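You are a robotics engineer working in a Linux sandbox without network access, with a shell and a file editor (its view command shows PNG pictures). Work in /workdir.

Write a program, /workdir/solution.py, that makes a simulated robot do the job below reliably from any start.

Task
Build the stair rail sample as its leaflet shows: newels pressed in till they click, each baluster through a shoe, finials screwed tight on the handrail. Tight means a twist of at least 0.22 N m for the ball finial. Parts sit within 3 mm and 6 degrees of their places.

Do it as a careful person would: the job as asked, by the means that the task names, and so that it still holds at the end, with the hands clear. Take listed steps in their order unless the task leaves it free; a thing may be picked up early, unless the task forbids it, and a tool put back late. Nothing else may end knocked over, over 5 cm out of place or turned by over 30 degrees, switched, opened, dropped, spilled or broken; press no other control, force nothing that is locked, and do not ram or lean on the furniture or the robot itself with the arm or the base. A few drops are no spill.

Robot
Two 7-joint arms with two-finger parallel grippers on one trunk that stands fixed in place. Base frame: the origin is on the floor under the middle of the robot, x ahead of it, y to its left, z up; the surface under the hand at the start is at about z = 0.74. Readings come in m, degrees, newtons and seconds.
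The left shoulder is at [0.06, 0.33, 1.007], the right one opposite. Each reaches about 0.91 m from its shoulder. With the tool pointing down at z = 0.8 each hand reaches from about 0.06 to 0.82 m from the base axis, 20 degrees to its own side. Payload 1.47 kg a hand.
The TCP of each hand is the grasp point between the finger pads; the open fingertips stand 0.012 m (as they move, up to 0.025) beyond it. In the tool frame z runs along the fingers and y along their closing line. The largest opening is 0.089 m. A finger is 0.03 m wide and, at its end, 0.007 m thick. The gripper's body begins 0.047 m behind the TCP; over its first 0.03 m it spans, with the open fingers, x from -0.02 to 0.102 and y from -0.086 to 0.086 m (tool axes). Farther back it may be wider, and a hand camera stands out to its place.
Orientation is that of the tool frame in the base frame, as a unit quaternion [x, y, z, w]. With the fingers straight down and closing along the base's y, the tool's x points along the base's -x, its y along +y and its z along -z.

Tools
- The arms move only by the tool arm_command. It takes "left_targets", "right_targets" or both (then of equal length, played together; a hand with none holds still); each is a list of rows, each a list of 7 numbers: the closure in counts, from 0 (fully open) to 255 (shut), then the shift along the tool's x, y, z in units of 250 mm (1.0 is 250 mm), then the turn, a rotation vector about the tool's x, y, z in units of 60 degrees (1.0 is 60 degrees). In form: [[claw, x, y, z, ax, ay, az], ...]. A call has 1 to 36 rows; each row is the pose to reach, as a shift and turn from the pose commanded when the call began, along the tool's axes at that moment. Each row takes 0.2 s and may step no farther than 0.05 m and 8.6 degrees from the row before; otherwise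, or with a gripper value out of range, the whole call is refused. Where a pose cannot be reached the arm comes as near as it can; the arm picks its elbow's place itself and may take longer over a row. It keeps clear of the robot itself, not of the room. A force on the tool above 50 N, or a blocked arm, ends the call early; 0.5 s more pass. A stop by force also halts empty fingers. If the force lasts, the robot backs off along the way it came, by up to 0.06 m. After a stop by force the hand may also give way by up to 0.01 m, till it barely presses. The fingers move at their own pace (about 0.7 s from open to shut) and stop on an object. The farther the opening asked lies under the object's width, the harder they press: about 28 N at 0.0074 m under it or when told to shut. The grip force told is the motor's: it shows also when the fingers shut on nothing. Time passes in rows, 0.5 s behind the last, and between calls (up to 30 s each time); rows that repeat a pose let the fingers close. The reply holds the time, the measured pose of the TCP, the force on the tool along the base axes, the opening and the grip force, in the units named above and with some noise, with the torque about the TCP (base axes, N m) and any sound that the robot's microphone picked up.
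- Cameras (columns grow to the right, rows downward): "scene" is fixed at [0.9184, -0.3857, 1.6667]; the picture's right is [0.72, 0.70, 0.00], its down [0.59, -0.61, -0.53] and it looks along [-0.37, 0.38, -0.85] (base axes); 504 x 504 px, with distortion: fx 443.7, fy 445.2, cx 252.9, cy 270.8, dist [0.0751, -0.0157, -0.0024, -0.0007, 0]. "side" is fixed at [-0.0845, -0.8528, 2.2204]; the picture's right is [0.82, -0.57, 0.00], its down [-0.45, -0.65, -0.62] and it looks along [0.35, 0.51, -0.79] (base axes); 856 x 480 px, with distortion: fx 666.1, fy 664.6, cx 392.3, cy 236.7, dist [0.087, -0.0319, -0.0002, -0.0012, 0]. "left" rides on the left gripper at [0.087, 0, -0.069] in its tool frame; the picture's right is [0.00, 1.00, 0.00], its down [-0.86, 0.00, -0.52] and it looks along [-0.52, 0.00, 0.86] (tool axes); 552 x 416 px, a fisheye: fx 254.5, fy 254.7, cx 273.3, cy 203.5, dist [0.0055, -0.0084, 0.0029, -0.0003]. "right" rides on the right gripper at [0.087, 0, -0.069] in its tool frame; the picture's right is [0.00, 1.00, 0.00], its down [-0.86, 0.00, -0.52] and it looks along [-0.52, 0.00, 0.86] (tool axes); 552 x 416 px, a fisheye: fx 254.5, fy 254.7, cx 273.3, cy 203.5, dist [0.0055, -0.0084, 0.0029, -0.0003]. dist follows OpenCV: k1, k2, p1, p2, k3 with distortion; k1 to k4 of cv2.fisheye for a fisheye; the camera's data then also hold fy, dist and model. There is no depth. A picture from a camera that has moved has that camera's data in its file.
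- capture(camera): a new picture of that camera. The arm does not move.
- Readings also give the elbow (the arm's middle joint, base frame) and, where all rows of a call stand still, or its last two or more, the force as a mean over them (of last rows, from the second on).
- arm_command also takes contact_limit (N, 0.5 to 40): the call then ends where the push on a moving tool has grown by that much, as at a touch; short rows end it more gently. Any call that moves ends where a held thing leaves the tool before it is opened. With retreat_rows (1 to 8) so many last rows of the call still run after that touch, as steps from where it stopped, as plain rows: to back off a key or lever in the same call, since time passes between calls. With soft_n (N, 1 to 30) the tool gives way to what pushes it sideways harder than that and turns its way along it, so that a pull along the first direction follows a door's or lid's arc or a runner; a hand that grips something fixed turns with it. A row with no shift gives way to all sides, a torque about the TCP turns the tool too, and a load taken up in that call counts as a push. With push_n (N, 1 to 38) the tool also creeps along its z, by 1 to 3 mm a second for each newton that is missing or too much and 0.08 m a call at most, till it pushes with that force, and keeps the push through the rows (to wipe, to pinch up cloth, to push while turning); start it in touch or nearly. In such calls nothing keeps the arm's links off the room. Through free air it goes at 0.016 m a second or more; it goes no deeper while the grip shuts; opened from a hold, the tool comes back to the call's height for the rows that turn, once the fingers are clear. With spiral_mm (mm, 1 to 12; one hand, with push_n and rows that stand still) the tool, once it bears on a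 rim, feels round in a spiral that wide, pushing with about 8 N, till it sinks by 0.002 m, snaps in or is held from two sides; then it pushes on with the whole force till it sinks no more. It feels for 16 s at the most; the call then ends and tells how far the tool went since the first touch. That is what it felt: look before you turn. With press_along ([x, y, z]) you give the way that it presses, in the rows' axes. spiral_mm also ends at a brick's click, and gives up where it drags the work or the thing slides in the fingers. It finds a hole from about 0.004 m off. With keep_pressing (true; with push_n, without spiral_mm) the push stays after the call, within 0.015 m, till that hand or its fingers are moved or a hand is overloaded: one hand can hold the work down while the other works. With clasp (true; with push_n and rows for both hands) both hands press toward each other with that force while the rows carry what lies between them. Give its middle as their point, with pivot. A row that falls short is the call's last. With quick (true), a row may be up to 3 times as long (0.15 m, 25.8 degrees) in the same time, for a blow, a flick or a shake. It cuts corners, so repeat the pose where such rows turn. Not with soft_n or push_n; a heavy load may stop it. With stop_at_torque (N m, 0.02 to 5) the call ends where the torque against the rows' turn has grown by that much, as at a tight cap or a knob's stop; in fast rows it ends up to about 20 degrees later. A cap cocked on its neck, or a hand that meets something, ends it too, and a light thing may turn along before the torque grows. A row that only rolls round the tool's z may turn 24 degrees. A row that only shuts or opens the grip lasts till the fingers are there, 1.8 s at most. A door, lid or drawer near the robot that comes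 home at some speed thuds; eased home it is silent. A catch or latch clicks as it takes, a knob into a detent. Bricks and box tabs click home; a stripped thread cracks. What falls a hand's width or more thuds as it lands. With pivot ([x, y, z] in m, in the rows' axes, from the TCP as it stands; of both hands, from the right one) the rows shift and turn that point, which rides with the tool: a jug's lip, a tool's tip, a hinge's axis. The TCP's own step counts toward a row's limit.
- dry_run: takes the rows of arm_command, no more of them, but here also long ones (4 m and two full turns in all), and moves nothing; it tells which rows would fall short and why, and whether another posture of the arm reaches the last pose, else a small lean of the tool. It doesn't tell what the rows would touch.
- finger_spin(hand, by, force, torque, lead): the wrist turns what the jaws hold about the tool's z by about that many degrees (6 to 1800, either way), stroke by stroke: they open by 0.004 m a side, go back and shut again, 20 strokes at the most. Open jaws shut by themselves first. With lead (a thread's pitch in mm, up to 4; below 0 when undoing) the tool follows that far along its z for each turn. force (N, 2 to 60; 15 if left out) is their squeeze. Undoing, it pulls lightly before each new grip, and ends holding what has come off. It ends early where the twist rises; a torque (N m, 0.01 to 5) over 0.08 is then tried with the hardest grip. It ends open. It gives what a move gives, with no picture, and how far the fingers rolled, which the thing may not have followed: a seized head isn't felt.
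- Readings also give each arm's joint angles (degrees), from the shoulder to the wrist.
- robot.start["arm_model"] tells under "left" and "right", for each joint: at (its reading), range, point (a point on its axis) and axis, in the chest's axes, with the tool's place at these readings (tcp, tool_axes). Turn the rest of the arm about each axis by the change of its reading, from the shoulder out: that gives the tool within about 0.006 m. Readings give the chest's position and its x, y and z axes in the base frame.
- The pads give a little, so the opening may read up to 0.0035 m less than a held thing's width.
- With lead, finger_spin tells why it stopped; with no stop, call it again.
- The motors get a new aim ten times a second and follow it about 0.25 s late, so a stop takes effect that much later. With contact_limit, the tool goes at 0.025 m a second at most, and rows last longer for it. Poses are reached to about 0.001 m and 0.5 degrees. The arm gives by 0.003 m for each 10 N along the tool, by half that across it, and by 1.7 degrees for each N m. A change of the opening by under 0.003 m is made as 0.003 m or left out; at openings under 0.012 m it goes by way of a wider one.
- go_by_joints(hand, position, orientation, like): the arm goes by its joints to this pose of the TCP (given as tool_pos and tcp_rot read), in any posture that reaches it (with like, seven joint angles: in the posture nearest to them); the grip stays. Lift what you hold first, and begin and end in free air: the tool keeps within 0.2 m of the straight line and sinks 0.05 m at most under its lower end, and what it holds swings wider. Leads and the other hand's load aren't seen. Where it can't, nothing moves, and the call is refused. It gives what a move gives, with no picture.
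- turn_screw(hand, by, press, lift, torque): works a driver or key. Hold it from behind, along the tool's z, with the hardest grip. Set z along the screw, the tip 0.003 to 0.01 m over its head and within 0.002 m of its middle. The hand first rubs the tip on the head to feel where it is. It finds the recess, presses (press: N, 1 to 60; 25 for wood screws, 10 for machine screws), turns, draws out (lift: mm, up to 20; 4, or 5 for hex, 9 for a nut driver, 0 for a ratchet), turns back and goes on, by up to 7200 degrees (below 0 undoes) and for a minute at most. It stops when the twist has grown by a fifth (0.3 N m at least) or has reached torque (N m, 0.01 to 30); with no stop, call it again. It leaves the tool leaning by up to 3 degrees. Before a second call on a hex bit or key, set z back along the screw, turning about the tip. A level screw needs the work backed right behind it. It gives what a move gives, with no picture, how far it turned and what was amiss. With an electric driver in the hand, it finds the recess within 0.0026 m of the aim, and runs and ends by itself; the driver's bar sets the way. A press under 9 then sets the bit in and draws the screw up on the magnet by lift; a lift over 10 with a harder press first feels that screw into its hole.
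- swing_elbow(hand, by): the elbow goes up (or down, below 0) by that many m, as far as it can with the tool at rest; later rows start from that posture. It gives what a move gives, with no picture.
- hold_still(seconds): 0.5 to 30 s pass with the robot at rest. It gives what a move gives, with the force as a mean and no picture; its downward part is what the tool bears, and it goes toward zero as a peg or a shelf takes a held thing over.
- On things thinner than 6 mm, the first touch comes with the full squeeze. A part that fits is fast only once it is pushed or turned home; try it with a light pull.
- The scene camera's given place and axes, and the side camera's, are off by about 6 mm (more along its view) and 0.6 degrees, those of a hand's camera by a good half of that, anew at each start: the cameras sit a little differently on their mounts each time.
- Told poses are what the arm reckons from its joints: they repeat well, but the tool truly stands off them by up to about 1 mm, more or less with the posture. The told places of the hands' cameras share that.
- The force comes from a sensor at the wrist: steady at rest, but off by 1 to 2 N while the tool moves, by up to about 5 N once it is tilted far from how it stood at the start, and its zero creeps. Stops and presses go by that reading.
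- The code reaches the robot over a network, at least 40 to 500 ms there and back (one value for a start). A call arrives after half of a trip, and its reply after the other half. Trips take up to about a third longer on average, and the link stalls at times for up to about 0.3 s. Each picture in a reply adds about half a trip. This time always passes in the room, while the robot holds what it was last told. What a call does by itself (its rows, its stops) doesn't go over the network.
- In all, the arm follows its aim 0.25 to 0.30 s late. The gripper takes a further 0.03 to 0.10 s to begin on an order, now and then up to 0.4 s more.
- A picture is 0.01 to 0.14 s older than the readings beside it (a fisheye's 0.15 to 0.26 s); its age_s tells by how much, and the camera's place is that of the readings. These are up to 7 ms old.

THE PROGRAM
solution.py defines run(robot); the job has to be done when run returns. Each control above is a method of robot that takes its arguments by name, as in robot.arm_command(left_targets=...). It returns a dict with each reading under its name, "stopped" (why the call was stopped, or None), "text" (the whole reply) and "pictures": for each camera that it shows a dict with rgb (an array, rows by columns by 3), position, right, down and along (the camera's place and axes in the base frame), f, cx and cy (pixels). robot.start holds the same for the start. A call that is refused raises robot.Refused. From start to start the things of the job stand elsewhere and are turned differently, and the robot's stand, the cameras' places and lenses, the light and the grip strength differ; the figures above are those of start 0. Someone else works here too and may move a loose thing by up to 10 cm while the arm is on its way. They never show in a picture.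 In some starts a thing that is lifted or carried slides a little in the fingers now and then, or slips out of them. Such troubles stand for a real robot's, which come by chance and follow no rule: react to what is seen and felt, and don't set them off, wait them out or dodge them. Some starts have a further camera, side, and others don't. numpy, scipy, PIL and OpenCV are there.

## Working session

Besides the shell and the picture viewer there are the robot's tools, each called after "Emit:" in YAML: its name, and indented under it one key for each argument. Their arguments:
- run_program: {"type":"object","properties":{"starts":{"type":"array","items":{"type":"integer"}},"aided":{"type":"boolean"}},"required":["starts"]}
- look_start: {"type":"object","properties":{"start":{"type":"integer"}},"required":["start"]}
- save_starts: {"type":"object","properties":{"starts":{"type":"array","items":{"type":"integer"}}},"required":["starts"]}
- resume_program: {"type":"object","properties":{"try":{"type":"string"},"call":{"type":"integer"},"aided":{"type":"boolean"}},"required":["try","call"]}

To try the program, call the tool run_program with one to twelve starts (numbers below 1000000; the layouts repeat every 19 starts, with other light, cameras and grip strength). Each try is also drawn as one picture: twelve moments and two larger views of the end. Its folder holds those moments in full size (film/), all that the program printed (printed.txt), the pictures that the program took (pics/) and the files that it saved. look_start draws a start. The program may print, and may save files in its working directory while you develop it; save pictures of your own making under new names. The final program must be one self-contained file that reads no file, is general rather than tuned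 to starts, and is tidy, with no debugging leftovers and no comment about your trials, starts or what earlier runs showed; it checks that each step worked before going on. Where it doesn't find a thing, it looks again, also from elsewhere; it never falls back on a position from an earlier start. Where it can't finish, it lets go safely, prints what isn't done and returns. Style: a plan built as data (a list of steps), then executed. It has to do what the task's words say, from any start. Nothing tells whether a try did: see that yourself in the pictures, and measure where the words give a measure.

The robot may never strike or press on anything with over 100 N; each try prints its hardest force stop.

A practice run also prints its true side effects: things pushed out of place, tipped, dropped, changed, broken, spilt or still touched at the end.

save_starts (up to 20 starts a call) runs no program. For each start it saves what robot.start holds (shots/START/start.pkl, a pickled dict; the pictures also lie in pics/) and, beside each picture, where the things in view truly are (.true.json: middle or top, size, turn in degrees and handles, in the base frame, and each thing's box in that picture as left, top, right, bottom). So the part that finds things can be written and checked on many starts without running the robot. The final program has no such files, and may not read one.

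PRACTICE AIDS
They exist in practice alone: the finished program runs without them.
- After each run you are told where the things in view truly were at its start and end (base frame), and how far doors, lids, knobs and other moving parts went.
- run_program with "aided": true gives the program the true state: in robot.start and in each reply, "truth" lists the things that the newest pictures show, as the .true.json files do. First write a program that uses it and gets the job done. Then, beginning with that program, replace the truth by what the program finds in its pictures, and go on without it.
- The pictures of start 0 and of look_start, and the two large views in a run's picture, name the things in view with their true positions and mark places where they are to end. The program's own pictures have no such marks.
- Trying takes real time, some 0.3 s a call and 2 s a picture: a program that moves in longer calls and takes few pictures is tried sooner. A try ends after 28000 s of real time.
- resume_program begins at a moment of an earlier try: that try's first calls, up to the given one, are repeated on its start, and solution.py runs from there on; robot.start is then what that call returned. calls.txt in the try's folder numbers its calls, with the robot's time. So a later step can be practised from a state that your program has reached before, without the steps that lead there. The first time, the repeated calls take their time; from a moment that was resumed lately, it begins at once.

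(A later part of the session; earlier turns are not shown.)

```bash
cd /workdir; cat src/70_work.py
```

```text
# ---------------------------------------------------------------- the work

SURVEY = [(0.60, 0.36, 20), (0.66, 0.28, 90), (0.45, 0.30, 90), (0.58, 0.10, 180),
          (0.62, 0.42, 180), (0.66, 0.35, 270), (0.55, 0.12, 270), (0.45, 0.42, 270)]
# Steps across and along the fingers' closing line at which a part that catches is tried again.
PECKS = sorted(itertools.product(range(-4, 5), range(-2, 3)), key=lambda peck: peck[0] ** 2 + 2.5 * peck[1] ** 2)[1:31]
PECKS += [(way * steps, 0) for steps in range(5, 10) for way in (1, -1)]
# With a smaller share of its edges borne out in a close view, a thing counts as gone.
LEAST_SHARE = defaultdict(lambda: 0.18, {BASE: 0.35, SHOE_RAIL: 0.45, HANDRAIL: 0.45, SHOE: 0.25,
                                         TWISTED: 0.1, KNUCKLE: 0.1})


def level_axes(tool):
    """Axes across the fingers' closing line, along it and upward."""
    across = unit(np.cross(tool[:3, 1], UP))
    return np.c_[across, np.cross(UP, across), UP]


class Workshop(Layout):
    """The two hands at work on the things on the table."""

    def __init__(self, robot):
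        super().__init__([Hand(robot, name) for name in HANDS])
        self.mishaps = (Trouble, robot.Refused)

    def other(self, hand):
        return self.hands[hand is self.hands[0]]

    # ------------------------------------------------------------ getting about

    def room_for(self, hand):
        return room_of(self.without(hand.held), self.other(hand).boxes())

    def stop_at(self, hand, tools, margin=0.012):
        """The first of the tool poses that is within reach and clear of things, with a posture for it, or None."""
        room = self.room_for(hand)
        for tool, joints, strain in zip(tools, *hand.chain.postures(np.array(tools))):
            if np.isfinite(strain) and hand.clearance(joints[None], hand.opening, room) > margin:
                return Stop(tool, joints)
        return None

    def travel(self, hand, stop):
        hand.travel(stop, self.room_for(hand))

    def park(self, hand):
        tool = tool_pose((0.30, 0.5 * hand.side, 1.1), 180)
        if distance(hand.tool, tool) > 0.02:
            self.travel(hand, Stop(tool, hand.chain.postures(tool[None])[0][0]))

    # ------------------------------------------------------------ looking

    def look_round(self, hand):
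        """Views of the hand's half of the table, from other spots each time; the first ones calibrate its camera."""
        self.park(self.other(hand))
        views = []
        for x, y, yaw in SURVEY:
            aside = self.rng.uniform(-1, 1, 3) * (0.03, 0.05, 20) * (hand.colour is not None)
            x, y, yaw = np.array([x, y * hand.side, yaw * hand.side]) + aside
            tools = [tool_pose((x - back, y, z), yaw) for z in (1.04, 1.09) for back in (0, 0.04)]
            stop = self.stop_at(hand, tools, 0.02)
            if stop:
                self.travel(hand, stop)
                hand.open_to(WIDEST)
                views.append(hand.look())
        if hand.colour is None:
            hand.colour = np.median([view.table_colour() for view in views], 0)
            for view in views:
                view.balance(hand.colour)
            hand.mount = calibrate(views)
        return views

    def look_at(self, hand, spots, yaw):
        """A view from above of each spot that the hand can get over; yaw is the turn of the tool it likes best."""
        stances = list(itertools.product((0.07, 0.12, 0.19, 0.26), (0, 25, -25), (0, 180, 90, 270)))
        views = []
        for spot in spots:
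            stop = self.stop_at(hand, [tool_pose(spot, yaw + spin, tilt) @ shift(z=-height)
                                       for height, tilt, spin in stances])
            if stop:
                self.travel(hand, stop)
                views.append(hand.look())
        return views

    def look_aside(self, hand):
        """A view from a little beside where the hand is, or None; there a baluster's foot stands out from its shoe."""
        start = hand.aim
        for aside in (start @ shift(y=0.034), start @ shift(y=-0.034)):
            path = hand.chain.follow(hand.joints, line(start, aside))
            if path is not None and hand.clearance(path, hand.opening, self.room_for(hand), hand.load) > 0.008:
                hand.move(aside)
                view = hand.look()
                hand.move(start)
                return view
        return None

    def search_for(self, lost=None):
        """Looks round till the things that are not where they were believed to be have been found again."""
        if lost and lost.seat is None and lost.shape is not BASE:
            self.parts = self.without(lost)
        views = []
        for hand in sorted(self.hands, key=lambda hand: -hand.side * (lost.middle[1] if lost else 1)):
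            views += self.look_round(hand)
            for share, pose in Search(views).candidates(BASE, [])[:1] if lost and lost.shape is BASE else []:
                if share > CONVINCING:
                    self.set_pose(lost, pose)
            self.parts = [part for part in self.parts if part.shape is BASE or (part.seat is not None and part is not lost)
                          or self.is_there(part, views)]
            find_kit(views, self.parts, fallen=True)
            if len(self.parts) == KIT_SIZE:
                break
        for part in self.named(lost.name) if lost else []:
            part.faint |= distance(part.pose, lost.pose) < 0.004

    def is_there(self, part, views):
        _, share, edges = self.refit(part, clearest(views, part.middle, 6), on_table(1.5, 1), search=False)
        return share > 0.25 or edges < 60

    def refit(self, part, views, free, pivot=None, search=True):
        """The part's pose as the views show it, the share of its edges that they bear out, and how many they show."""
        others = self.without(part)
        pose = fit(part.shape, part.pose, views, free, others, pivot, search)
        return pose, *support(part.shape, pose, views, others)

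    def locate(self, part, views, free, search=True, check=True):
        """Corrects the pose of a part as far as the views show it; with check, it has to be there."""
        pose, share, edges = self.refit(part, views, free, search=search)
        if edges < 25:
            return
        if share >= LEAST_SHARE[part.shape] or not check:
            self.set_pose(part, pose)
        elif not part.faint:
            raise Lost(part)

    def measure_grip(self, hand, view):
        """Notices whether the held part has slid in the fingers.

        Of two readings, unslid and slid, one is believed; returns the step that makes up for the other one.
        """
        part, is_bar = hand.held, hand.held.shape in (TWISTED, KNUCKLE)
        view = is_bar and self.look_aside(hand) or view
        part.pose, axes, pivot = view.tool @ hand.grip, view.tool[:3, :3], carry(view.tool, (0, 0, 0.01))
        close, share, _ = self.refit(part, [view], freedom((0.7, 0.3, 0.7), (0.3, 0.5, 0.3), axes), pivot, search=False)
        far, better, _ = self.refit(part, [view], freedom((4, 0.3, 4), (0.3, 5, 0.3), axes), pivot)
        close = part.pose if is_bar else close
        believed, other = (far, close) if better > share + 0.1 else (close, far)
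        hand.grip = inverse(view.tool) @ believed
        part.pose = hand.tool @ hand.grip
        return (believed - other)[:2, 3]

    def measure_seat(self, place, seat, views):
        """Where the part has to go: the seat, shifted as the parts that receive it stand off theirs."""
        self.locate(self.base, views, on_table(2.5, 0.7))
        pose = self.base.pose @ seat
        hosts = [part for part in self.parts if part.seat is not None and part.name.endswith(place.host)
                 and abs(part.place.x - place.x) <= place.span]
        for host in hosts:
            self.locate(host, views, on_table(1, np.degrees(MM / max(host.shape.boxes[1][0, 0], 0.03))), check=False)
        if hosts:
            nominal = np.array([self.seat_of(host.place)[:2, 3] for host in hosts])
            found = np.array([host.pose[:3, 3] for host in hosts])
            along = found[-1] - found[0] if len(hosts) > 1 else hosts[0].pose[:3, 0]
            yaw = (np.degrees(np.arctan2(*(along @ pose[:3, :3])[1::-1])) + 45) % 90 - 45
            pose = shift(*found.mean(0)[:2]) @ turn("z", yaw) @ shift(*-nominal.mean(0)) @ pose
        return pose

    def inspect(self, part, views):
        """Makes sure that a part that was just built in is there, and that a shoe, which nothing guides, sits true."""
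        seat = part.pose
        self.locate(part, views, on_table(2.5, 5) if part.shape is SHOE else on_table(1, 1))
        if part.shape is not SHOE:
            self.set_pose(part, seat)
        elif distance(part.pose, seat) > 0.0025 or angle_between(part.pose, seat) > 4:
            part.seat = None
            raise Trouble("the shoe stands off its hole")

    # ------------------------------------------------------------ taking and leaving

    def take(self, hand, part, visit):
        grasp = inverse(visit.pose) @ visit.tool
        hand.open_to(visit.opening)
        ends = [carry(part.pose, part.shape.middle + (x * MM, 0, 0)) for x in HANDLING[part.shape].ends]
        views = self.look_at(hand, ends, yaw_of(visit.tool))
        self.travel(hand, visit.outside)
        self.locate(part, views + [hand.look()], on_table(2.5, 2.5, 0.6))
        tool = part.pose @ grasp
        hand.way_out = [tool @ inverse(visit.tool) @ visit.outside.tool]
        hand.move(hand.way_out[0])
        if not hand.move(tool, 0.004, contact_limit=8):
            raise Lost(part)
        try:
            self.pinch(hand, part, visit)
        except Lost:
            hand.open_to(visit.opening)
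            raise
        part.seat = None
        hand.hold(part, visit._replace(pose=part.pose))
        hand.way_out = [visit.raised.tool @ inverse(visit.tool) @ tool]
        hand.back_out()

    def pinch(self, hand, part, visit):
        """Shuts the fingers on the part, and sees that they have it and where it has come to lie."""
        hand.open_to(0)
        if not -0.004 < hand.opening - visit.width < (0.015 if visit.askew else 0.002):
            raise Lost(part)
        part.pose = part.pose @ turn("z", visit.askew)
        free = freedom((5 if visit.askew else 0.7, 1.5, 0.5), (0, 0, 2), level_axes(hand.tool))
        self.locate(part, [hand.look()], free, search=bool(visit.askew), check=not visit.askew)

    def lower(self, hand, pose, hint):
        """Lowers the held part to the pose and tells whether it got there.

        Where the part catches, it feels for the way on: first by the hint, then in small steps all round.
        """
        handling, goal = HANDLING[hand.held.shape], pose @ inverse(hand.grip)
        hand.way_out = [shift(z=hand.aim[2, 3] - goal[2, 3]) @ goal]
        hand.move(hand.way_out[0], 0.005)
        pecks = handling.play * np.array(PECKS) @ level_axes(goal)[:2, :2].T
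        spot, least = np.zeros(2), np.inf
        while True:
            hand.move(shift(*spot, -0.004) @ goal, 0.002, contact_limit=handling.touch)
            left = hand.tool[2, 3] - goal[2, 3]
            if left < least - 0.003:
                first = hint if np.isinf(least) else np.zeros(2)
                least, spots = left, [first] * int(np.linalg.norm(first - spot) > 0.0008) + list(spot + pecks)
            if left < handling.home or not spots:
                return left < handling.home
            spot = spots.pop(0)
            hand.play([shift(z=0.0025) @ hand.aim, shift(*spot, left + 0.0025) @ goal])

    def let_go(self, hand, visit):
        hand.held, hand.way_out = None, [hand.aim @ inverse(visit.tool) @ visit.outside.tool]
        hand.open_to(visit.opening)
        hand.back_out()

    def put_down(self, hand, visit):
        part = hand.held
        self.travel(hand, visit.raised)
        self.lower(hand, visit.pose, self.measure_grip(hand, hand.look()))
        self.let_go(hand, visit)
        part.pose = visit.pose

    def screw(self, hand):
        """Spins the finial in the hand down its stud and tells whether it is tight; one that binds early is undone."""
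        hand.held, turned = None, 0
        for _ in range(8):
            reply = hand.robot.finger_spin(hand=hand.name, by=1800, torque=0.3, lead=1.25)
            hand.note(reply)
            turned += reply["fingers rolled"]
            if "torque" in str(hand.stopped):
                if turned > 1440:
                    return True
                hand.note(hand.robot.finger_spin(hand=hand.name, by=-turned - 180, lead=-1.25))
                turned = 0
        return False

    # ------------------------------------------------------------ the steps

    def survey(self, _):
        find_kit([view for hand in self.hands for view in self.look_round(hand)], self.parts)
        if len(self.parts) < KIT_SIZE:
            self.search_for()
        if not self.named("base"):
            raise Trouble("the base is not to be seen")
        self.mark_ground()

    def lay_ready(self, place):
        """Rearranges things till a part can be brought straight to the place; returns that move, or None."""
        for _ in range(8):
            move = self.direct_move(place)
            if move:
                move.part.place = place
                return move
            move = self.detour(place)
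            if not move:
                break
            self.park(self.other(move.arm))
            self.take(move.arm, move.part, move.take)
            self.put_down(move.arm, move.leave)
        return None

    def build_in(self, place):
        if self.built_at(place):
            return
        move = self.lay_ready(place)
        if not move:
            raise Trouble(f"there is no way to bring a {place.name}")
        part, hand, slide = move.part, move.arm, HANDLING[move.part.shape].slide
        seat = shift(z=-slide) @ inverse(self.base.pose) @ move.leave.pose
        self.park(self.other(hand))
        before = self.look_at(hand, [carry(self.base.pose, (x * MM, 0, z * MM)) for x, z in place.looks],
                              yaw_of(move.leave.tool))
        pose = self.measure_seat(place, seat, before) if before else None
        self.take(hand, part, move.take)
        self.travel(hand, move.leave.raised)
        view = hand.look()
        hint = self.measure_grip(hand, view)
        pose = pose if before else self.measure_seat(place, seat, [view])
        if not self.lower(hand, shift(z=slide) @ pose, hint):
            raise Trouble(f"the {part.name} does not go in")
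        is_fast = part.shape is not FINIAL or self.screw(hand)
        self.let_go(hand, move.leave)
        part.seat, part.pose = inverse(self.base.pose) @ pose, pose
        if not is_fast:
            raise Stuck("the finial does not get tight")
        self.inspect(part, [hand.look()])

    def press(self, place):
        """Presses a newel, with the fingertips on both sides of its stud, harder and harder till it clicks."""
        newel = self.built_at(place)
        tools = newel.pose @ np.array([tool_pose((0, 0, 0.27), yaw) for yaw in range(0, 360, 45)])
        strain, hand, above = min(((strain, hand, Stop(tool, joints)) for hand in self.hands
                                   for tool, joints, strain in zip(tools, *hand.chain.postures(tools))),
                                  key=lambda item: item[0] + distance(item[1].tool, item[2].tool))
        if np.isinf(strain):
            raise Stuck(f"the {newel.name} is out of reach")
        self.park(self.other(hand))
        hand.open_to(0.014)
        self.travel(hand, above)
        self.locate(newel, [hand.look()], on_table(1, 1), check=False)
        hand.way_out = [shift(*newel.pose[:3, 3] + (0, 0, 0.27) - above.tool[:3, 3]) @ above.tool]
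        on_top = shift(z=finger_tip(0.014) - 0.09) @ hand.way_out[0]
        hand.move(hand.way_out[0])
        rest = hand.force
        if not hand.move(shift(z=0.008) @ on_top, 0.004, contact_limit=6):
            raise Trouble(f"the fingers do not get past the stud of the {newel.name}")
        hand.move(shift(z=-0.003) @ on_top, 0.002, contact_limit=5)
        for _ in range(10):
            push = hand.force - rest
            if "snap" in hand.text or push[2] > 46:
                break
            hand.move(shift(*push[:2] / 4000, -np.clip((48 - push[2]) / 3000, 0.002, 0.008)) @ hand.aim, 0.001)
        clicked = "snap" in hand.text
        hand.back_out()
        if not clicked:
            raise Trouble(f"the {newel.name} did not click")

    # ------------------------------------------------------------ the plan

    def clear_hands(self):
        """Gets the hands out of tight places; what they hold goes back to where it came from."""
        for hand in self.hands:
            hand.back_out()
            if hand.held:
                self.put_down(hand, hand.origin)

    def work_through(self, plan):
        """Carries out the steps in their order and returns those that are not done."""
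        done, failures, trouble = [], Counter(), None
        while len(done) < len(plan):
            step = next(step for step in plan if step not in done)
            try:
                if trouble:
                    self.clear_hands()
                    self.search_for(getattr(trouble, "part", None))
                    done = [step for step in done if step.action in ("survey", "lay_ready") or self.built_at(step.place)]
                    trouble = None
                else:
                    getattr(self, step.action)(step.place)
                    done.append(step)
            except self.mishaps as new:
                print(f"Trouble at {step}: {new}")
                trouble = new
                failures[step] += 1
                if failures[step] > getattr(new, "retries", 2):
                    break
        return [step for step in plan if step not in done]

    def stand_clear(self):
        for _ in range(3):
            try:
                self.clear_hands()
                for hand in self.hands:
                    self.park(hand)
                return
            except self.mishaps as trouble:
                print(f"Trouble in clearing the hands: {trouble}")


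class Step(namedtuple("Step", "action place")):
    def __str__(self):
        where = f" {self.place.name} at {self.place.x} mm" if self.place else ""
        return self.action.replace("_", " ") + where


# The leaflet's order. Before the balusters wall the table off, the later parts are laid ready.
PLAN = [Step("survey", None),
        *[Step("build_in", place) for place in RAIL + SHOES],
        *[Step("lay_ready", place) for place in FINIALS + TOP + SKIRTS + NEWELS],
        *[Step("build_in", place) for place in BALUSTERS],
        *[Step(action, place) for place in NEWELS for action in ("build_in", "press")],
        *[Step("build_in", place) for place in SKIRTS + TOP + FINIALS]]


def run(robot):
    shop = Workshop(robot)
    undone = shop.work_through(PLAN)
    shop.stand_clear()
    print("Not done: " + "; ".join(map(str, undone)) if undone else "The stair rail sample is built.")
```

```bash
cd /workdir; cat src/50_plan.py src/65_layout.py
```

```text
# ---------------------------------------------------------------- planning grasps and paths

FURNITURE = box_table([(200, 1600, -900, 900, 600, TABLE / MM), (-120, 180, -480, 480, 600, 765),
                       (-100, 30, -50, 50, 600, 1700), (1060, 1600, -900, 900, 600, 1000),
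                       (0, 1600, 860, 1000, 600, 1700), (0, 1600, -1000, -860, 600, 1700)])
COLUMNS = box_table([(-10, 130, y - 70, y + 70, 740, 1080) for y in (-330, 330)])
RETREATS = [(0.07, 0), (0.05, 0.04), (0.02, 0.06), (0.045, 0), (0.1, 0), (0.07, 0.07), (0.13, 0), (0.02, 0.11)]

Grasps = namedtuple("Grasps", "tools costs width")
Stop = namedtuple("Stop", "tool joints")
Visit = namedtuple("Visit", "pose tool askew width opening outside raised")
Move = namedtuple("Move", "part arm take leave cost")


class Handling:
    """How a shape is gripped and how it goes into its seat, in millimetres.

    It is gripped across its y on patches (x0, x1, z0, z1). heart is where the pads had best be and need the least
    area they cover. hover is the height over the seat for a last look, slide what it goes by its own weight and
    play how far it may be off and still go in. It is lowered till it is pushed back with touch newtons; with less
    than home to go, it has found its way in. ends are the places along a long part that need a look of their own.
    most_lean limits how the hand may stand at the seat. A small part may be pinched askew by the degrees listed:
    it then turns square in the fingers.
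    """

    def __init__(self, shape, width, patches, heart, need, hover, home, play, slide=0, touch=6, ends=(),
                 leans=range(-180, 180, 5), most_lean=91, askew=(0,)):
        self.shape, self.touch, self.ends, self.most_lean, self.askew = shape, touch, ends, most_lean, askew
        self.hover, self.home, self.play, self.slide = hover * MM, home * MM, play * MM, slide * MM
        self.sides = np.array(shape.alike()[::max(1, shape.turns // 12)])
        groups = [self._group(lean, patch, heart, need, width * MM) for lean in leans for patch in patches]
        self.groups = [group for group in groups if len(group.tools)]

    @staticmethod
    def _group(lean, patch, heart, need, width):
        """The grasps on one patch at one lean, the cheapest first."""
        (x0, x1, z0, z1), tip = patch, finger_tip(width) / MM
        spots = np.stack(np.meshgrid(np.linspace(x0, x1, 15), 0, np.linspace(z0, z1, 15)), -1).reshape(-1, 3)
        centred = tool_pose(np.clip([heart[0], 0, heart[1]], spots.min(0), spots.max(0)), 0, lean)
        offsets = np.stack(np.meshgrid([-16, -10, -5, 0, 5, 10, 16], 0, np.arange(-tip - 8, 15, 1.5)), -1)
        offsets = offsets.reshape(-1, 3)
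        x, _, z = np.moveaxis(carry(inverse(centred), spots) - offsets[:, None], -1, 0)
        touched = (np.abs(x) < 14) & (z < tip - 1) & (z > tip - 36)
        area = touched.mean(1) * (x1 - x0) * (z1 - z0) + 1e-9
        off = np.linalg.norm((touched @ spots)[:, ::2] / (touched.sum(1)[:, None] + 1e-9) - heart, axis=1)
        costs = 1.5 * need / area + off / 60 + np.abs(offsets[:, 0]) / 40 + np.abs(offsets[:, 2] + 5) / 100
        order = np.argsort(costs)
        order = order[area[order] > need]
        tools = np.tile(centred, (len(order), 1, 1))
        tools[:, :3, 3] = carry(centred, offsets[order]) * MM
        return Grasps(tools, costs[order], width)


UPRIGHT = range(-60, 61, 5)
ON_NEWEL = dict(width=42, heart=(0, 158), need=330, hover=37, home=10, play=1.2)
ON_BALUSTER = dict(width=12.7, patches=[(-6, 6, 152, 182), (-6, 6, 40, 78)], heart=(0, 168), need=150, hover=90,
                   home=12, play=0.9)
ON_SKIRT = dict(width=59, patches=[(-29, 29, 0, 17.5)], heart=(0, 9), need=70, hover=223, home=10, play=1.2, slide=20)
HANDLING = {handling.shape: handling for handling in [
    Handling(SHOE_RAIL, 46, [(x - 14, x + 14, 0, 16) for x in (0, -55, 55)], (0, 8), 150, hover=30, home=6, play=1,
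             touch=4, leans=UPRIGHT),
    Handling(HANDRAIL, 52, [(-14, 14, 9, 33)], (0, 20), 330, hover=68, home=3, play=1, touch=3, ends=NEWEL_HOLES,
             leans=UPRIGHT),
    Handling(SHOE, 32, [(-16, 16, 0, 9.5)], (0, 5), 28, hover=25, home=10, play=1,
             askew=(0, 15, -15, 30, -30, 42, -42)),
    Handling(TWISTED, **ON_BALUSTER), Handling(KNUCKLE, **ON_BALUSTER),
    Handling(WHITE_NEWEL, patches=[(-21, 21, 135, 178), (-21, 21, 85, 125), (-21, 21, 25, 62)], **ON_NEWEL),
    Handling(OAK_NEWEL, patches=[(-21, 21, 148, 178), (-21, 21, 25, 62)], **ON_NEWEL),
    Handling(WHITE_SKIRT, **ON_SKIRT), Handling(OAK_SKIRT, **ON_SKIRT),
    Handling(FINIAL, 35, [(-4, 4, 30.4, 38.4)], (0, 34.4), 55, hover=48, home=10.5, play=1.2, touch=4, most_lean=1)]}


def room_of(parts, *more):
    return joined([FURNITURE, COLUMNS, *more, *(placed(part.pose, part.shape.boxes) for part in parts)])


def hand_gaps(tools, opening, room, far=0.02):
    """The least gap of the fingers and of the rest of the hand to the room, for each tool pose."""
    poses, halves = box_table(gripper_rows(opening))
    found = gaps(tools[:, None] @ poses, halves, room, far)
    return found[:, :4].min(1), found[:, 4:].min(1)


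def near(room, point, radius):
    keep = point_gaps(point[None], room)[0] < radius
    return room[0][keep], room[1][keep]


def lean_of(tools):
    """Radians by which tools lean away from pointing straight down."""
    return np.arccos(np.clip(-tools[..., 2, 2], -1, 1))


class Site:
    """A pose at which a part is taken or left, among other things. The ways to hold it are keyed (side, group).

    A seat is entered from the part's hover, any other site from where the part is free of its surroundings.
    """

    def __init__(self, part, pose, others, is_seat=False, askew=0):
        shape = part.shape
        self.part, self.pose, self.others, self.askew, self.handling = part, pose, others, askew, HANDLING[shape]
        self.around, self.room = room_of(others), room_of([*others, Part("", shape, pose)])
        self.close = near(self.room, carry(pose, shape.middle), 0.35)
        self.rise = self.handling.hover - self.handling.slide if is_seat else 0.02 + next(
            z for z in np.arange(0.005, 1, 0.005)
            if gaps(*placed(shift(z=z) @ pose, shape.boxes), self.around).min() > 0.0015)
        self.sides = pose @ turn("z", askew) @ self.handling.sides
        self.firsts = self.sides[:, None] @ np.array([group.tools[0] for group in self.handling.groups])
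        self.usable = (np.abs(self.firsts[..., 2, 1]) < 0.2) & \
            (lean_of(self.firsts) < np.radians(self.handling.most_lean if is_seat else 91))
        self._postures, self._costs, self._crowding, self._visits = {}, {}, {}, {}

    def costs(self, arm):
        """What each key costs the arm as far as is known: 0 before it is tried, infinite where it is of no use."""
        return self._costs.setdefault(arm, np.where(self.usable, 0.0, np.inf))

    def reach(self, arm, groups):
        """Works out the arm's postures for the groups that are marked True."""
        costs = self.costs(arm)
        new = (costs == 0) & groups
        if new.any():
            postures, strains = arm.chain.postures(self.firsts[new])
            costs[new] = strains + 0.35 * lean_of(self.firsts[new]) ** 2
            self._postures.update({(arm, tuple(key)): posture for key, posture in zip(np.argwhere(new), postures)})

    def keys(self, arm):
        """(key, posture, cost) of the ways to hold it that the arm has been found to reach."""
        costs = self.costs(arm)
        return [(key, self._postures[arm, key], costs[key])
                for key in map(tuple, np.argwhere((costs > 0) & np.isfinite(costs)))]

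    def tools(self, key):
        return self.sides[key[0]] @ self.handling.groups[key[1]].tools

    def crowding(self, key):
        """For each grasp of a key: what its lack of room costs, and the opening with which to come and go."""
        if key not in self._crowding:
            tools, width = self.tools(key), self.handling.groups[key[1]].width
            costs, openings = np.full(len(tools), np.inf), np.zeros(len(tools))
            shut = hand_gaps(tools, width, near(self.around, tools[0, :3, 3], 0.12), 0.004)[0]
            span = width * np.abs(turn("z", self.askew)[0, :2]).sum()
            for play, penalty in ((0.005, 0), (0.0025, 0.7)):
                tried = np.flatnonzero(np.isinf(costs) & (shut > 0.0014))
                fingers, body = hand_gaps(tools[tried], span + 2 * play, self.close)
                fingers = np.minimum(fingers, shut[tried])
                cost = penalty + 2 * np.exp(-np.maximum(body, 0) / 0.005) + np.exp(-np.maximum(fingers, 0) / 0.001)
                costs[tried] = np.where((fingers > 0.0014) & (body > 0.004), cost, np.inf)
                openings[tried] = span + 2 * play
            self._crowding[key] = costs, openings
            for table in self._costs.values() if np.isinf(costs).all() else []:
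                table[key] = np.inf
        return self._crowding[key]

    def visit(self, arm, key, grasp):
        """The ways of the empty and of the laden hand at a grasp, or None where they are not clear."""
        if (arm, key, grasp) not in self._visits:
            self._visits[arm, key, grasp] = self._visit(arm, key, grasp)
        if self._visits[arm, key, grasp] is None:
            self.costs(arm)[key] = np.inf
        return self._visits[arm, key, grasp]

    def _visit(self, arm, key, grasp):
        tool, opening, width = self.tools(key)[grasp], self.crowding(key)[1][grasp], self.handling.groups[key[1]].width
        joints, arrived = arm.chain.solve(tool, self._postures[arm, key], limits=Chain.EASY)
        lifted = line(tool, shift(z=self.rise) @ tool)
        laden = arm.sweep(joints[0], lifted, width, self.around) if arrived[0] else None
        for back, up in [] if laden is None else RETREATS:
            outside = shift(z=up) @ tool @ shift(z=-back)
            empty = arm.sweep(joints[0], line(tool, outside, 0.01), opening, self.room)
            if empty is not None and all(arm.clearance(empty[-1:], wide, self.room) > 0.007
                                         for wide in (opening, 0.012, 0.04, 0.07)):
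                return Visit(self.pose, tool, self.askew, width, opening,
                             Stop(outside, empty[-1]), Stop(lifted[-1], laden[-1]))
        return None

    def is_open(self, arms):
        """Whether any hand gets at the part."""
        for arm in arms:
            self.reach(arm, True)
            for key, _, _ in self.keys(arm):
                costs = self.crowding(key)[0] + self.handling.groups[key[1]].costs
                if np.isfinite(costs.min()) and self.visit(arm, key, costs.argmin()):
                    return True
        return False


def best_move(arms, here, there, below=np.inf):
    """The cheapest move of one hand between two sites, or None; leave.pose is the part's pose at its end."""
    handling, ranked, best, routeless = here.handling, [], None, set()
    for arm in arms:
        for site, other in ((here, there), (there, here)):
            site.reach(arm, np.isfinite(other.costs(arm)).any(0))
        ends = {}
        for key, last, cost in there.keys(arm):
            ends.setdefault(key[1], []).append((key, last, cost))
        for key, first, cost in here.keys(arm):
            ranked += [(cost + more + 0.1 * np.abs(first - last).max(), arm, key, end)
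                       for end, last, more in ends.get(key[1], [])]
    ranked.sort(key=lambda item: item[0] + handling.groups[item[2][1]].costs[0])
    for cost, arm, key, end in ranked:
        own = handling.groups[key[1]].costs
        if cost + own[0] > below - 0.15:
            break
        if (arm, key) in routeless or np.isinf(here.costs(arm)[key] + there.costs(arm)[end]) \
                or np.isinf(here.crowding(key)[0]).all():
            continue
        costs = cost + own + here.crowding(key)[0] + there.crowding(end)[0]
        grasp = costs.argmin()
        take = here.visit(arm, key, grasp) if costs[grasp] < below else None
        leave = take and there.visit(arm, end, grasp)
        if leave:
            load = placed(inverse(take.tool) @ here.pose, handling.shape.boxes)
            if arm.route(take.raised.joints, leave.raised.joints, take.width, here.around, load) is None:
                routeless.add((arm, key))
                continue
            pose = there.pose @ handling.sides[end[0]] @ inverse(handling.sides[key[0]])
            best, below = Move(here.part, arm, take, leave._replace(pose=pose), costs[grasp]), costs[grasp]
    return best

# ---------------------------------------------------------------- choosing moves

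# Where a part belongs on the base (mm). It goes onto the hosts within span of it; looks are spots (x, z) of the
# base that have to be seen beforehand, as the laden hand's camera misses them.
Place = namedtuple("Place", "name x z host span looks", defaults=("nothing", 0, ()))
RAIL = [Place("shoe rail", 0, 32)]
SHOES = [Place("shoe", x, 48, "shoe rail", 102) for x in BALUSTER_HOLES]
BALUSTERS = [Place(kind + " baluster", x, 8, "shoe rail", 102)
             for kind, x in zip(("twisted", "knuckle", "knuckle", "twisted"), BALUSTER_HOLES)]
NEWELS = [Place(kind + " newel", x, 10, looks=((x, 32),)) for kind, x in zip(("white", "oak"), NEWEL_HOLES)]
SKIRTS = [Place(kind + " skirt", x, 32, "newel") for kind, x in zip(("white", "oak"), NEWEL_HOLES)]
TOP = [Place("handrail", 0, 190, "newel", 170, tuple((x, 200) for x in NEWEL_HOLES))]
FINIALS = [Place("finial", x, 230, "newel") for x in NEWEL_HOLES]
PLACES = RAIL + SHOES + BALUSTERS + NEWELS + SKIRTS + TOP + FINIALS


class Layout:
    """The things on the table, and the moves by which a part gets to its place."""

    def __init__(self, hands):
        self.hands, self.parts, self.ground, self.rng = hands, [], None, np.random.default_rng(0)

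    @property
    def base(self):
        return self.named("base")[0]

    def named(self, name):
        return [part for part in self.parts if part.name == name]

    def without(self, *parts):
        return [part for part in self.parts if part not in parts]

    def built_at(self, place):
        return next((part for part in self.parts if part.place is place and part.seat is not None), None)

    def loose_for(self, place, parts):
        """The loose parts that may go to the place, those that were laid ready for it first."""
        fitting = [part for part in parts if part.name == place.name and part.seat is None]
        return [part for part in fitting if part.place is place] or [part for part in fitting if not part.place] \
            or fitting

    def seat_of(self, place):
        return self.base.pose @ shift(place.x * MM, 0, place.z * MM)

    def set_pose(self, part, pose):
        """Notes where a part is; what is built on it moves along."""
        part.pose = pose
        if part.seat is not None:
            part.seat = inverse(self.base.pose) @ pose
        for other in self.parts if part.shape is BASE else []:
            if other.seat is not None:
                other.pose = pose @ other.seat

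    def mark_ground(self):
        """Notes the stretch of the table on which things may be put down."""
        corners = [carry(part.pose, part.shape.corners)[:, :2] for part in self.without(*self.named("leaflet"))]
        self.ground = cv2.convexHull(np.concatenate(corners).astype(np.float32))

    def sites(self, part, place):
        """The part's present site and its seat, among the things as they will stand when its turn comes."""
        others = self.without(part)
        for earlier in PLACES[:PLACES.index(place)]:
            for used in [] if self.built_at(earlier) else self.loose_for(earlier, others)[:1]:
                others[others.index(used)] = Part("", used.shape, self.seat_of(earlier))
        seat = shift(z=HANDLING[part.shape].slide) @ self.seat_of(place)
        return Site(part, part.pose, others), Site(part, seat, others, is_seat=True)

    def direct_move(self, place):
        best = None
        for part in self.loose_for(place, self.parts):
            best = best_move(self.hands, *self.sites(part, place), best.cost if best else np.inf) or best
        return best

    def detour(self, place):
        """A move to somewhere on the table: of a part for the place, else of one that stands in its way."""
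        options = self.loose_for(place, self.parts)
        for part in options:
            move = self.relay(part, self.sites(part, place)[1])
            if move:
                return move
        for blocker in filter(None, map(self.blocker_of, options)):
            own = next(place for place in PLACES if place.name == blocker.name and not self.built_at(place))
            move = self.relay(blocker, self.sites(blocker, own)[1])
            if move:
                return move
        return None

    def open_site(self, part, others):
        """The part's present site if any hand gets at it among the others, else None."""
        sites = (Site(part, part.pose, others, askew=askew) for askew in HANDLING[part.shape].askew)
        return next((site for site in sites if site.is_open(self.hands)), None)

    def blocker_of(self, part):
        """A loose part that keeps the hands from this one, or None."""
        loose = sorted((other for other in self.without(part) if other.seat is None and other.shape in HANDLING),
                       key=lambda other: np.linalg.norm(other.middle[:2] - part.middle[:2]))
        for count in range(len(loose) + 1):
            if self.open_site(part, self.without(part, *loose[:count])):
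                return loose[count - 1] if count else None
        return None

    def resting_places(self, part):
        """Poses on free ground in which the part would lie still, as they come by chance, with their gaps."""
        rests = [rest for kind in RESTS[part.shape] for rest in kind if rest.steady]
        room = joined(placed(other.pose, other.shape.boxes) for other in self.without(part))
        for _ in range(8000):
            pose = rests[self.rng.integers(len(rests))].at(*self.rng.uniform(*AREA.T), self.rng.uniform(0, 360))
            corners = carry(pose, part.shape.corners[::3])
            if all(cv2.pointPolygonTest(self.ground, corner[:2], True) > 0.015 for corner in corners):
                gap = gaps(*placed(pose, part.shape.boxes), room, 0.1).min()
                if gap > 0.025:
                    yield pose, gap

    def relay(self, part, there, spare=1):
        """The first of two moves that bring the part to there; with a spare move, at need the first of three."""
        here = self.open_site(part, self.without(part))
        best, below, handiest = None, np.inf, (np.inf, None)
        for count, (pose, gap) in enumerate(itertools.islice(self.resting_places(part), 150 if here else 0)):
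            cramped = 2 * np.exp(-gap / 0.025)
            second = best_move(self.hands, Site(part, pose, there.others), there, below - cramped - 1)
            if second:
                between = Site(part, pose, here.others)
                handiest = min(handiest, (second.cost + cramped, between), key=lambda item: item[0])
                first = best_move(self.hands, here, between, below - cramped - second.cost)
                if first:
                    best, below = first, first.cost + second.cost + cramped
            if best and count > 30:
                break
        if not best and spare and handiest[1]:
            return self.relay(part, handiest[1], spare - 1)
        return best
```

```bash
cd /workdir; cat src/60_hand.py src/45_arm.py src/40_chain.py
```

```text
# ---------------------------------------------------------------- moving the hands

class Trouble(Exception):
    """Something did not go as planned; a fresh look and another try may mend it."""
    part, retries = None, 5


class Stuck(Trouble):
    """Trouble that another try would not mend."""
    retries = 0


class Lost(Trouble):
    """A part is not where it was believed to be."""

    def __init__(self, part, how="is not where it was"):
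        super().__init__(f"the {part.name} {how}")
        self.part = part


WIDEST = 0.0889
CAMERA = shift(0.08665, 0, -0.0693) @ turn("z", 90) @ turn("x", -31.13)


class Hand(Arm):
    """An arm at work: sends its moves, keeps its readings and takes its pictures.

    tool is the measured pose and aim the commanded one, both as its camera reckons them. way_out lists
    the poses through which the hand can leave a tight place.
    """

    def __init__(self, robot, name):
        super().__init__(name, robot.start)
        self.robot, self.side = robot, 1 if name == "left" else -1
        self.mount, self.colour, self.offset = np.eye(4), None, np.zeros(3)
        self.claw, self.way_out = 0, []
        self.held, self.grip, self.origin = None, None, None
        self.note(robot.start)

    def note(self, reply, way=None):
        """Takes in a reply; way is the (start, end) of the commanded move, where the aim is known to follow it."""
        def reading(key):
            return reply[f"{self.name}_{key}"]
        self.tool = frame(Rotation.from_quat(reading("tcp_rot")).as_matrix(), reading("tool_pos") + self.offset)
        self.joints, self.opening = np.radians(reading("joint angles")), reading("grip_width")
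        self.force, self.torque = np.array(reading("force")), np.array(reading("wrist_torque"))
        self.stopped, self.text = reply.get("stopped"), reply.get("text", "")
        if way is None:
            self.aim = self.tool
        else:
            self.aim = min(line(*way, 0.0002), key=lambda pose: distance(pose, self.tool)) if self.stopped else way[1]
        if self.held:
            part, self.held.pose = self.held, self.tool @ self.grip
            if self.opening < self.origin.width / 2 or "left the tool" in str(self.stopped):
                self.held = None
                raise Lost(part, "slipped out of the fingers")

    def hold(self, part, origin):
        """Notes that the part is in the fingers, and the visit at which it was taken."""
        self.held, self.grip, self.origin = part, inverse(self.tool) @ part.pose, origin

    def play(self, poses, **options):
        """Runs through the poses, a row each, and tells whether it came to the end."""
        for first in range(0, len(poses), 36):
            some = np.array(poses[first:first + 36])
            steps = inverse(self.aim) @ some
            rows = np.c_[np.full(len(steps), self.claw), steps[:, :3, 3] / 0.25,
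                         Rotation.from_matrix(steps[:, :3, :3]).as_rotvec(degrees=True) / 60]
            self.note(self.robot.arm_command(**{self.name + "_targets": rows.tolist()}, **options), (self.aim, some[-1]))
            if self.stopped:
                return False
        return True

    def move(self, pose, step=0.015, **options):
        return self.play(line(self.aim, pose, step), **options)

    def open_to(self, opening):
        claw = int(np.clip(round(255 * (1 - opening / WIDEST)), 0, 255))
        if claw != self.claw:
            self.claw = claw
            self.play([self.aim])

    def wait(self, seconds=0.5):
        self.note(self.robot.hold_still(seconds=seconds), (self.aim, self.aim))

    def back_out(self):
        while self.way_out:
            self.move(self.way_out.pop(0), 0.01)

    def go(self, tool, joints, halvings=5):
        """One leg in joint space, halved where it bows far out or the robot refuses it; a short one goes in rows."""
        way = np.linspace(self.joints, joints, 11)
        tools = self.chain.forward(way)[0]
        places = tools[:, :3, 3]
        bowed = np.linalg.norm(places - np.linspace(*places[[0, -1]], 11), axis=1).max() > 0.16 \
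            or places[:, 2].min() < places[[0, -1], 2].min() - 0.035
        if bowed or not self._go_by_joints(tool, joints):
            if halvings:
                self.go(tools[5], way[5], halvings - 1)
                self.go(tool, joints, halvings - 1)
            else:
                self.move(tool)
        if self.stopped or distance(self.tool, tool) > 0.008:
            self.aim = self.tool
            raise Trouble(f"the {self.name} hand did not get through: {self.stopped}")

    def _go_by_joints(self, tool, joints):
        try:
            reply = self.robot.go_by_joints(
                hand=self.name, position=(tool[:3, 3] - self.offset).tolist(),
                orientation=Rotation.from_matrix(tool[:3, :3]).as_quat().tolist(), like=np.degrees(joints).tolist())
        except self.robot.Refused:
            return False
        self.note(reply, None if reply["stopped"] else (tool, tool))
        return True

    @property
    def load(self):
        """The boxes of what the hand holds, in its own frame, or None."""
        return self.held and placed(self.grip, self.held.shape.boxes)

    def travel(self, stop, room):
        tries = (self.route(self.joints, stop.joints, self.opening, room, self.load, margin)
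                 for margin in (0.02, 0.02, 0.015, 0.01))
        corners = next((corners for corners in tries if corners is not None), None)
        if corners is None:
            raise Trouble(f"no clear way for the {self.name} hand")
        for joints in corners[1:-1]:
            self.go(self.chain.forward(joints)[0][0], joints)
        self.go(*stop)

    def look(self):
        self.wait()
        picture = self.robot.capture(camera=self.name)["pictures"][self.name]
        seen = told_pose(picture) @ inverse(CAMERA)
        change = seen[:3, 3] - self.tool[:3, 3]
        self.offset, self.aim, self.tool = self.offset + change, shift(*change) @ self.aim, seen
        if self.held:
            self.held.pose = self.tool @ self.grip
        return View(picture, self.tool, self.opening, self.mount, self.colour)

class Arm:
    """What the planner knows of an arm: its chain, its posture and the other arm."""

    def __init__(self, name, start):
        self.name, self.rng = name, np.random.default_rng(0)
        self.chain = Chain(start["arm_model"][name], np.array(start["chest position"]))
        self.joints, self.opening = np.radians(start[name + "_joint angles"]), start[name + "_grip_width"]

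    def boxes(self):
        tool = self.chain.forward(self.joints)[0][0]
        cubes = np.array([shift(*point) for point in self.chain.spine(self.joints)[0, ::3]])
        return joined([(cubes, np.full((len(cubes), 3), 0.07)), placed(tool, box_table(gripper_rows(0.089)))])

    def link_gaps(self, joints, room):
        """The gap between the room and the forearm and wrist in each posture."""
        points = self.chain.spine(joints)[:, 12:]
        return point_gaps(points.reshape(-1, 3), room).reshape(len(points), -1).min(1) - Chain.GIRTH

    def clearance(self, joints, opening, room, load=None):
        """The least gap between the room and the arm, its hand and its load (boxes in the tool frame)."""
        poses, halves = joined([box_table(gripper_rows(opening)), *([load] if load else [])])
        tools = self.chain.forward(joints)[0]
        return min(gaps(tools[:, None] @ poses, halves, room).min(), self.link_gaps(joints, room).min())

    def sweep(self, joints, poses, opening, room):
        """The postures along a short way close to things, or None if it is not clear."""
        fingers, body = hand_gaps(np.array(poses), opening, room)
        if fingers.min() < 0.001 or body.min() < 0.0035:
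            return None
        path = self.chain.follow(joints, poses)
        return path if path is not None and self.link_gaps(np.r_[path, [joints]], room).min() > 0.008 else None

    def between(self, first, last, step=0.012):
        """Postures on the straight way in joint space, so close that no point of the hand steps further."""
        count = int(np.abs(last - first) @ [0.7, 0.7, 0.4, 0.6, 0.3, 0.35, 0.2] / step / 1.5) + 2
        return np.linspace(first, last, count)

    def route(self, start, goal, opening, room, load=None, margin=0.02):
        """Postures that lead from start to goal clear of the room, as corners of a path, or None."""
        ends = np.array([start, goal])
        tools = self.chain.forward(ends)[0]
        stops, seeds = [], []
        for k, rise in itertools.product((0, 1), (0.04, 0.09, 0.16, 0.24, 0.32)):
            inward = unit((self.chain.shoulder - tools[k, :3, 3]) * [1, 1, 0])
            stops += [shift(*inward * pull + [0, 0, rise]) @ tools[k] for pull in (0, 0.04 + rise / 2)]
            seeds += [ends[k]] * 2
        for share in self.rng.random(40):
            seeds.append(ends[0] + share * (ends[1] - ends[0]))
            stops.append(shift(*self.rng.normal((-0.05, 0, 0.15), 0.09)) @ self.chain.forward(seeds[-1])[0][0])
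        nodes, arrived = self.chain.solve(np.array(stops), seeds, 20, limits=self.chain.limits * 0.96)
        nodes = np.array([*ends, *(node for node in nodes[arrived & (nodes[:, 3] < Chain.EASY[3, 1])]
                                   if self.clearance(node[None], opening, room, load) > margin)])
        places = self.chain.forward(nodes)[0][:, :3, 3]
        lengths = 0.05 + np.linalg.norm(places[:, None] - places, axis=2) \
            + 0.15 * np.linalg.norm(nodes[:, None] - nodes, axis=2)
        tight = [min(margin, self.clearance(end[None], opening, room, load) - 0.001) for end in ends]
        checked = set()
        for _ in range(250):
            total, before = dijkstra(lengths, indices=0, return_predecessors=True)
            if np.isinf(total[1]):
                break
            path = [1]
            while path[0]:
                path.insert(0, before[path[0]])
            for a, b in zip(path, path[1:]):
                if (a, b) not in checked:
                    if not self._clear(nodes[a], nodes[b], [tight[n] if n < 2 else margin for n in (a, b)],
                                       margin, opening, room, load):
                        lengths[a, b] = lengths[b, a] = np.inf
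                        break
                    checked.add((a, b))
            else:
                return nodes[path]
        return None

    def _clear(self, first, last, tight, margin, opening, room, load):
        """Whether a leg keeps the margin; near its ends, what the ends themselves keep is enough."""
        joints = self.between(first, last)
        places = self.chain.forward(joints)[0][:, :3, 3]
        needs = np.min([least + 0.15 * np.linalg.norm(places - end, axis=1)
                        for least, end in zip(tight, places[[0, -1]])] + [np.full(len(places), margin)], 0)
        poses, halves = joined([box_table(gripper_rows(opening)), *([load] if load else [])])
        found = np.c_[gaps(self.chain.forward(joints)[0][:, None] @ poses, halves, room, margin),
                      self.link_gaps(joints, room)]
        return bool((found.min(1) >= needs - 1e-9).all())


# ---------------------------------------------------------------- kinematics

class Chain:
    """One arm's joints. All methods work on many postures (rows of radians) at once."""
    EASY = np.radians([[-165, 165], [-100, 105], [-150, 150], [36, 147], [-150, 150], [-82, 150], [-163, 163]])
    GIRTH = 0.046

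    def __init__(self, model, chest):
        self.at, self.limits = np.radians(model["at"]), np.radians(model["range"])
        self.points, self.axes = np.array(model["point"]) + chest, unit(model["axis"])
        self.tool = frame(squared(model["tool_axes"]).T, np.array(model["tcp"]) + chest)
        self.skews = np.array([np.cross(np.eye(3), axis) for axis in self.axes])
        self.shoulder = self.points[0]

    def forward(self, joints):
        """The tool's poses, and a point on and the direction of each joint's axis."""
        angles = np.atleast_2d(joints) - self.at
        turned_by, moved_by = np.tile(np.eye(3), (len(angles), 1, 1)), np.zeros((len(angles), 3))
        points, axes = [], []
        for point, axis, skew, angle in zip(self.points, self.axes, self.skews, angles.T[..., None, None]):
            points.append(turned_by @ point + moved_by)
            axes.append(turned_by @ axis)
            turned_by = turned_by @ (np.eye(3) + np.sin(angle) * skew + (1 - np.cos(angle)) * (skew @ skew))
            moved_by = points[-1] - turned_by @ point
        poses = np.tile(np.eye(4), (len(angles), 1, 1))
        poses[:, :3, :3], poses[:, :3, 3] = turned_by, moved_by
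        return poses @ self.tool, np.stack(points, 1), np.stack(axes, 1)

    def solve(self, poses, seeds, steps=12, upright=0.0, limits=None):
        """Postures near the seeds for the poses, and which arrive. upright draws the elbow up on the way."""
        joints, limits = np.array(np.atleast_2d(seeds), float), self.limits if limits is None else limits
        for step in range(steps + 1):
            tools, points, axes = self.forward(joints)
            twist = Rotation.from_matrix(poses[..., :3, :3] @ tools[:, :3, :3].transpose(0, 2, 1)).as_rotvec()
            error = np.c_[poses[..., :3, 3] - tools[:, :3, 3], 0.25 * twist]
            size = np.linalg.norm(error, axis=1, keepdims=True)
            if step == steps or (size.max() < 1e-4 and not upright):
                return joints, size[:, 0] < 0.001
            rates = np.concatenate([np.cross(axes, tools[:, None, :3, 3] - points), 0.25 * axes], 2)
            inverted = rates @ np.linalg.inv(rates.transpose(0, 2, 1) @ rates + 1e-4 * np.eye(6))
            wish = -joints * [0, 0, 1, 0, 0.05, 0, 0] * (upright if step < steps - 5 else 0)
            error = error * np.minimum(1, 0.12 / (size + 1e-9)) - np.einsum("nj,nji->ni", wish, rates)
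            joints = np.clip(joints + wish + np.einsum("nji,ni->nj", inverted, error), limits[:, 0], limits[:, 1])

    def postures(self, poses):
        """The easiest posture for each pose and its strain (infinite where there is none)."""
        wrists = poses[:, :3, 3] - 0.247 * poses[:, :3, 2] - self.shoulder
        seeds = np.tile([[0, 0.1, 0, 1.6, twist, bend, 0] for twist, bend in ((0, 1.2), (0, -0.8), (1.4, 1), (-1.4, 1))],
                        (len(poses), 1, 1))
        seeds[..., 0] = np.arctan2(wrists[:, 1:2], wrists[:, :1]) * self.axes[0, 2]
        seeds, targets = seeds.reshape(-1, 7), np.repeat(poses, 4, 0)
        roll = self.forward(seeds)[0][:, :3, :3].transpose(0, 2, 1) @ targets[:, :3, :3]
        seeds[:, 6] = -np.arctan2(roll[:, 1, 0] - roll[:, 0, 1], roll[:, 0, 0] + roll[:, 1, 1])
        joints, arrived = self.solve(targets, seeds, 24, 0.5, np.r_[self.EASY[:6], [[-9, 9]]])
        joints[:, 6] = (joints[:, 6] + np.pi) % (2 * np.pi) - np.pi
        strain = np.where(arrived, self.strain(joints), np.inf).reshape(-1, 4)
        return joints.reshape(-1, 4, 7)[np.arange(len(poses)), strain.argmin(1)], strain.min(1)

    def strain(self, joints):
        slack = np.minimum(joints - self.EASY[:, 0], self.EASY[:, 1] - joints)
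        strain = np.abs(joints) @ [0, 0, 0.5, 0, 0.2, 0, 0.05] + 0.5 * np.exp(-slack / 0.15).sum(1)
        return np.where(slack.min(1) < -1e-6, np.inf, strain)

    def follow(self, start, poses):
        """The postures that the arm takes along a line of poses, or None where it would fall short."""
        joints, path = start, []
        for pose in poses:
            joints, arrived = self.solve(pose, joints, limits=self.limits * 0.985)
            if not arrived[0] or not np.radians(33) < joints[0, 3] < np.radians(152):
                return None
            path.append(joints[0])

    def spine(self, joints):
        """Points from the shoulder to the flange, six to a stretch; from the twelfth on, the links lie within GIRTH."""
        tools, points, axes = self.forward(joints)
        wrist, aside = points[:, 5], axes[:, 5] * np.sign(self.shoulder[1])
        fore = axes[:, 4] * np.sign(np.sum(axes[:, 4] * (wrist - points[:, 3]), 1, keepdims=True))
        corners = np.stack([points[:, 1], points[:, 3],
                            *(wrist - back * fore + out * aside for back, out in (
                                (0.31, 0), (0.15, 0), (0.06, 0.042), (0, 0.044), (0, -0.018))),
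                            *(tools[:, :3, 3] - back * tools[:, :3, 2] for back in (0.245, 0.19)), wrist], 1)
        return np.linspace(corners[:, :-1], corners[:, 1:], 6, False, axis=2).reshape(len(tools), -1, 3)


def line(start, end, step=0.02, swing=5.0):
    """Poses on the straight way from start (left out) to end."""
    count = max(1, int(np.ceil(max(distance(start, end) / step, angle_between(start, end) / swing))))
    twist = np.r_[end[:3, 3] - start[:3, 3], Rotation.from_matrix(end[:3, :3] @ start[:3, :3].T).as_rotvec()]
    return [nudged(start, twist * k / count, start[:3, 3]) for k in range(1, count + 1)]
```

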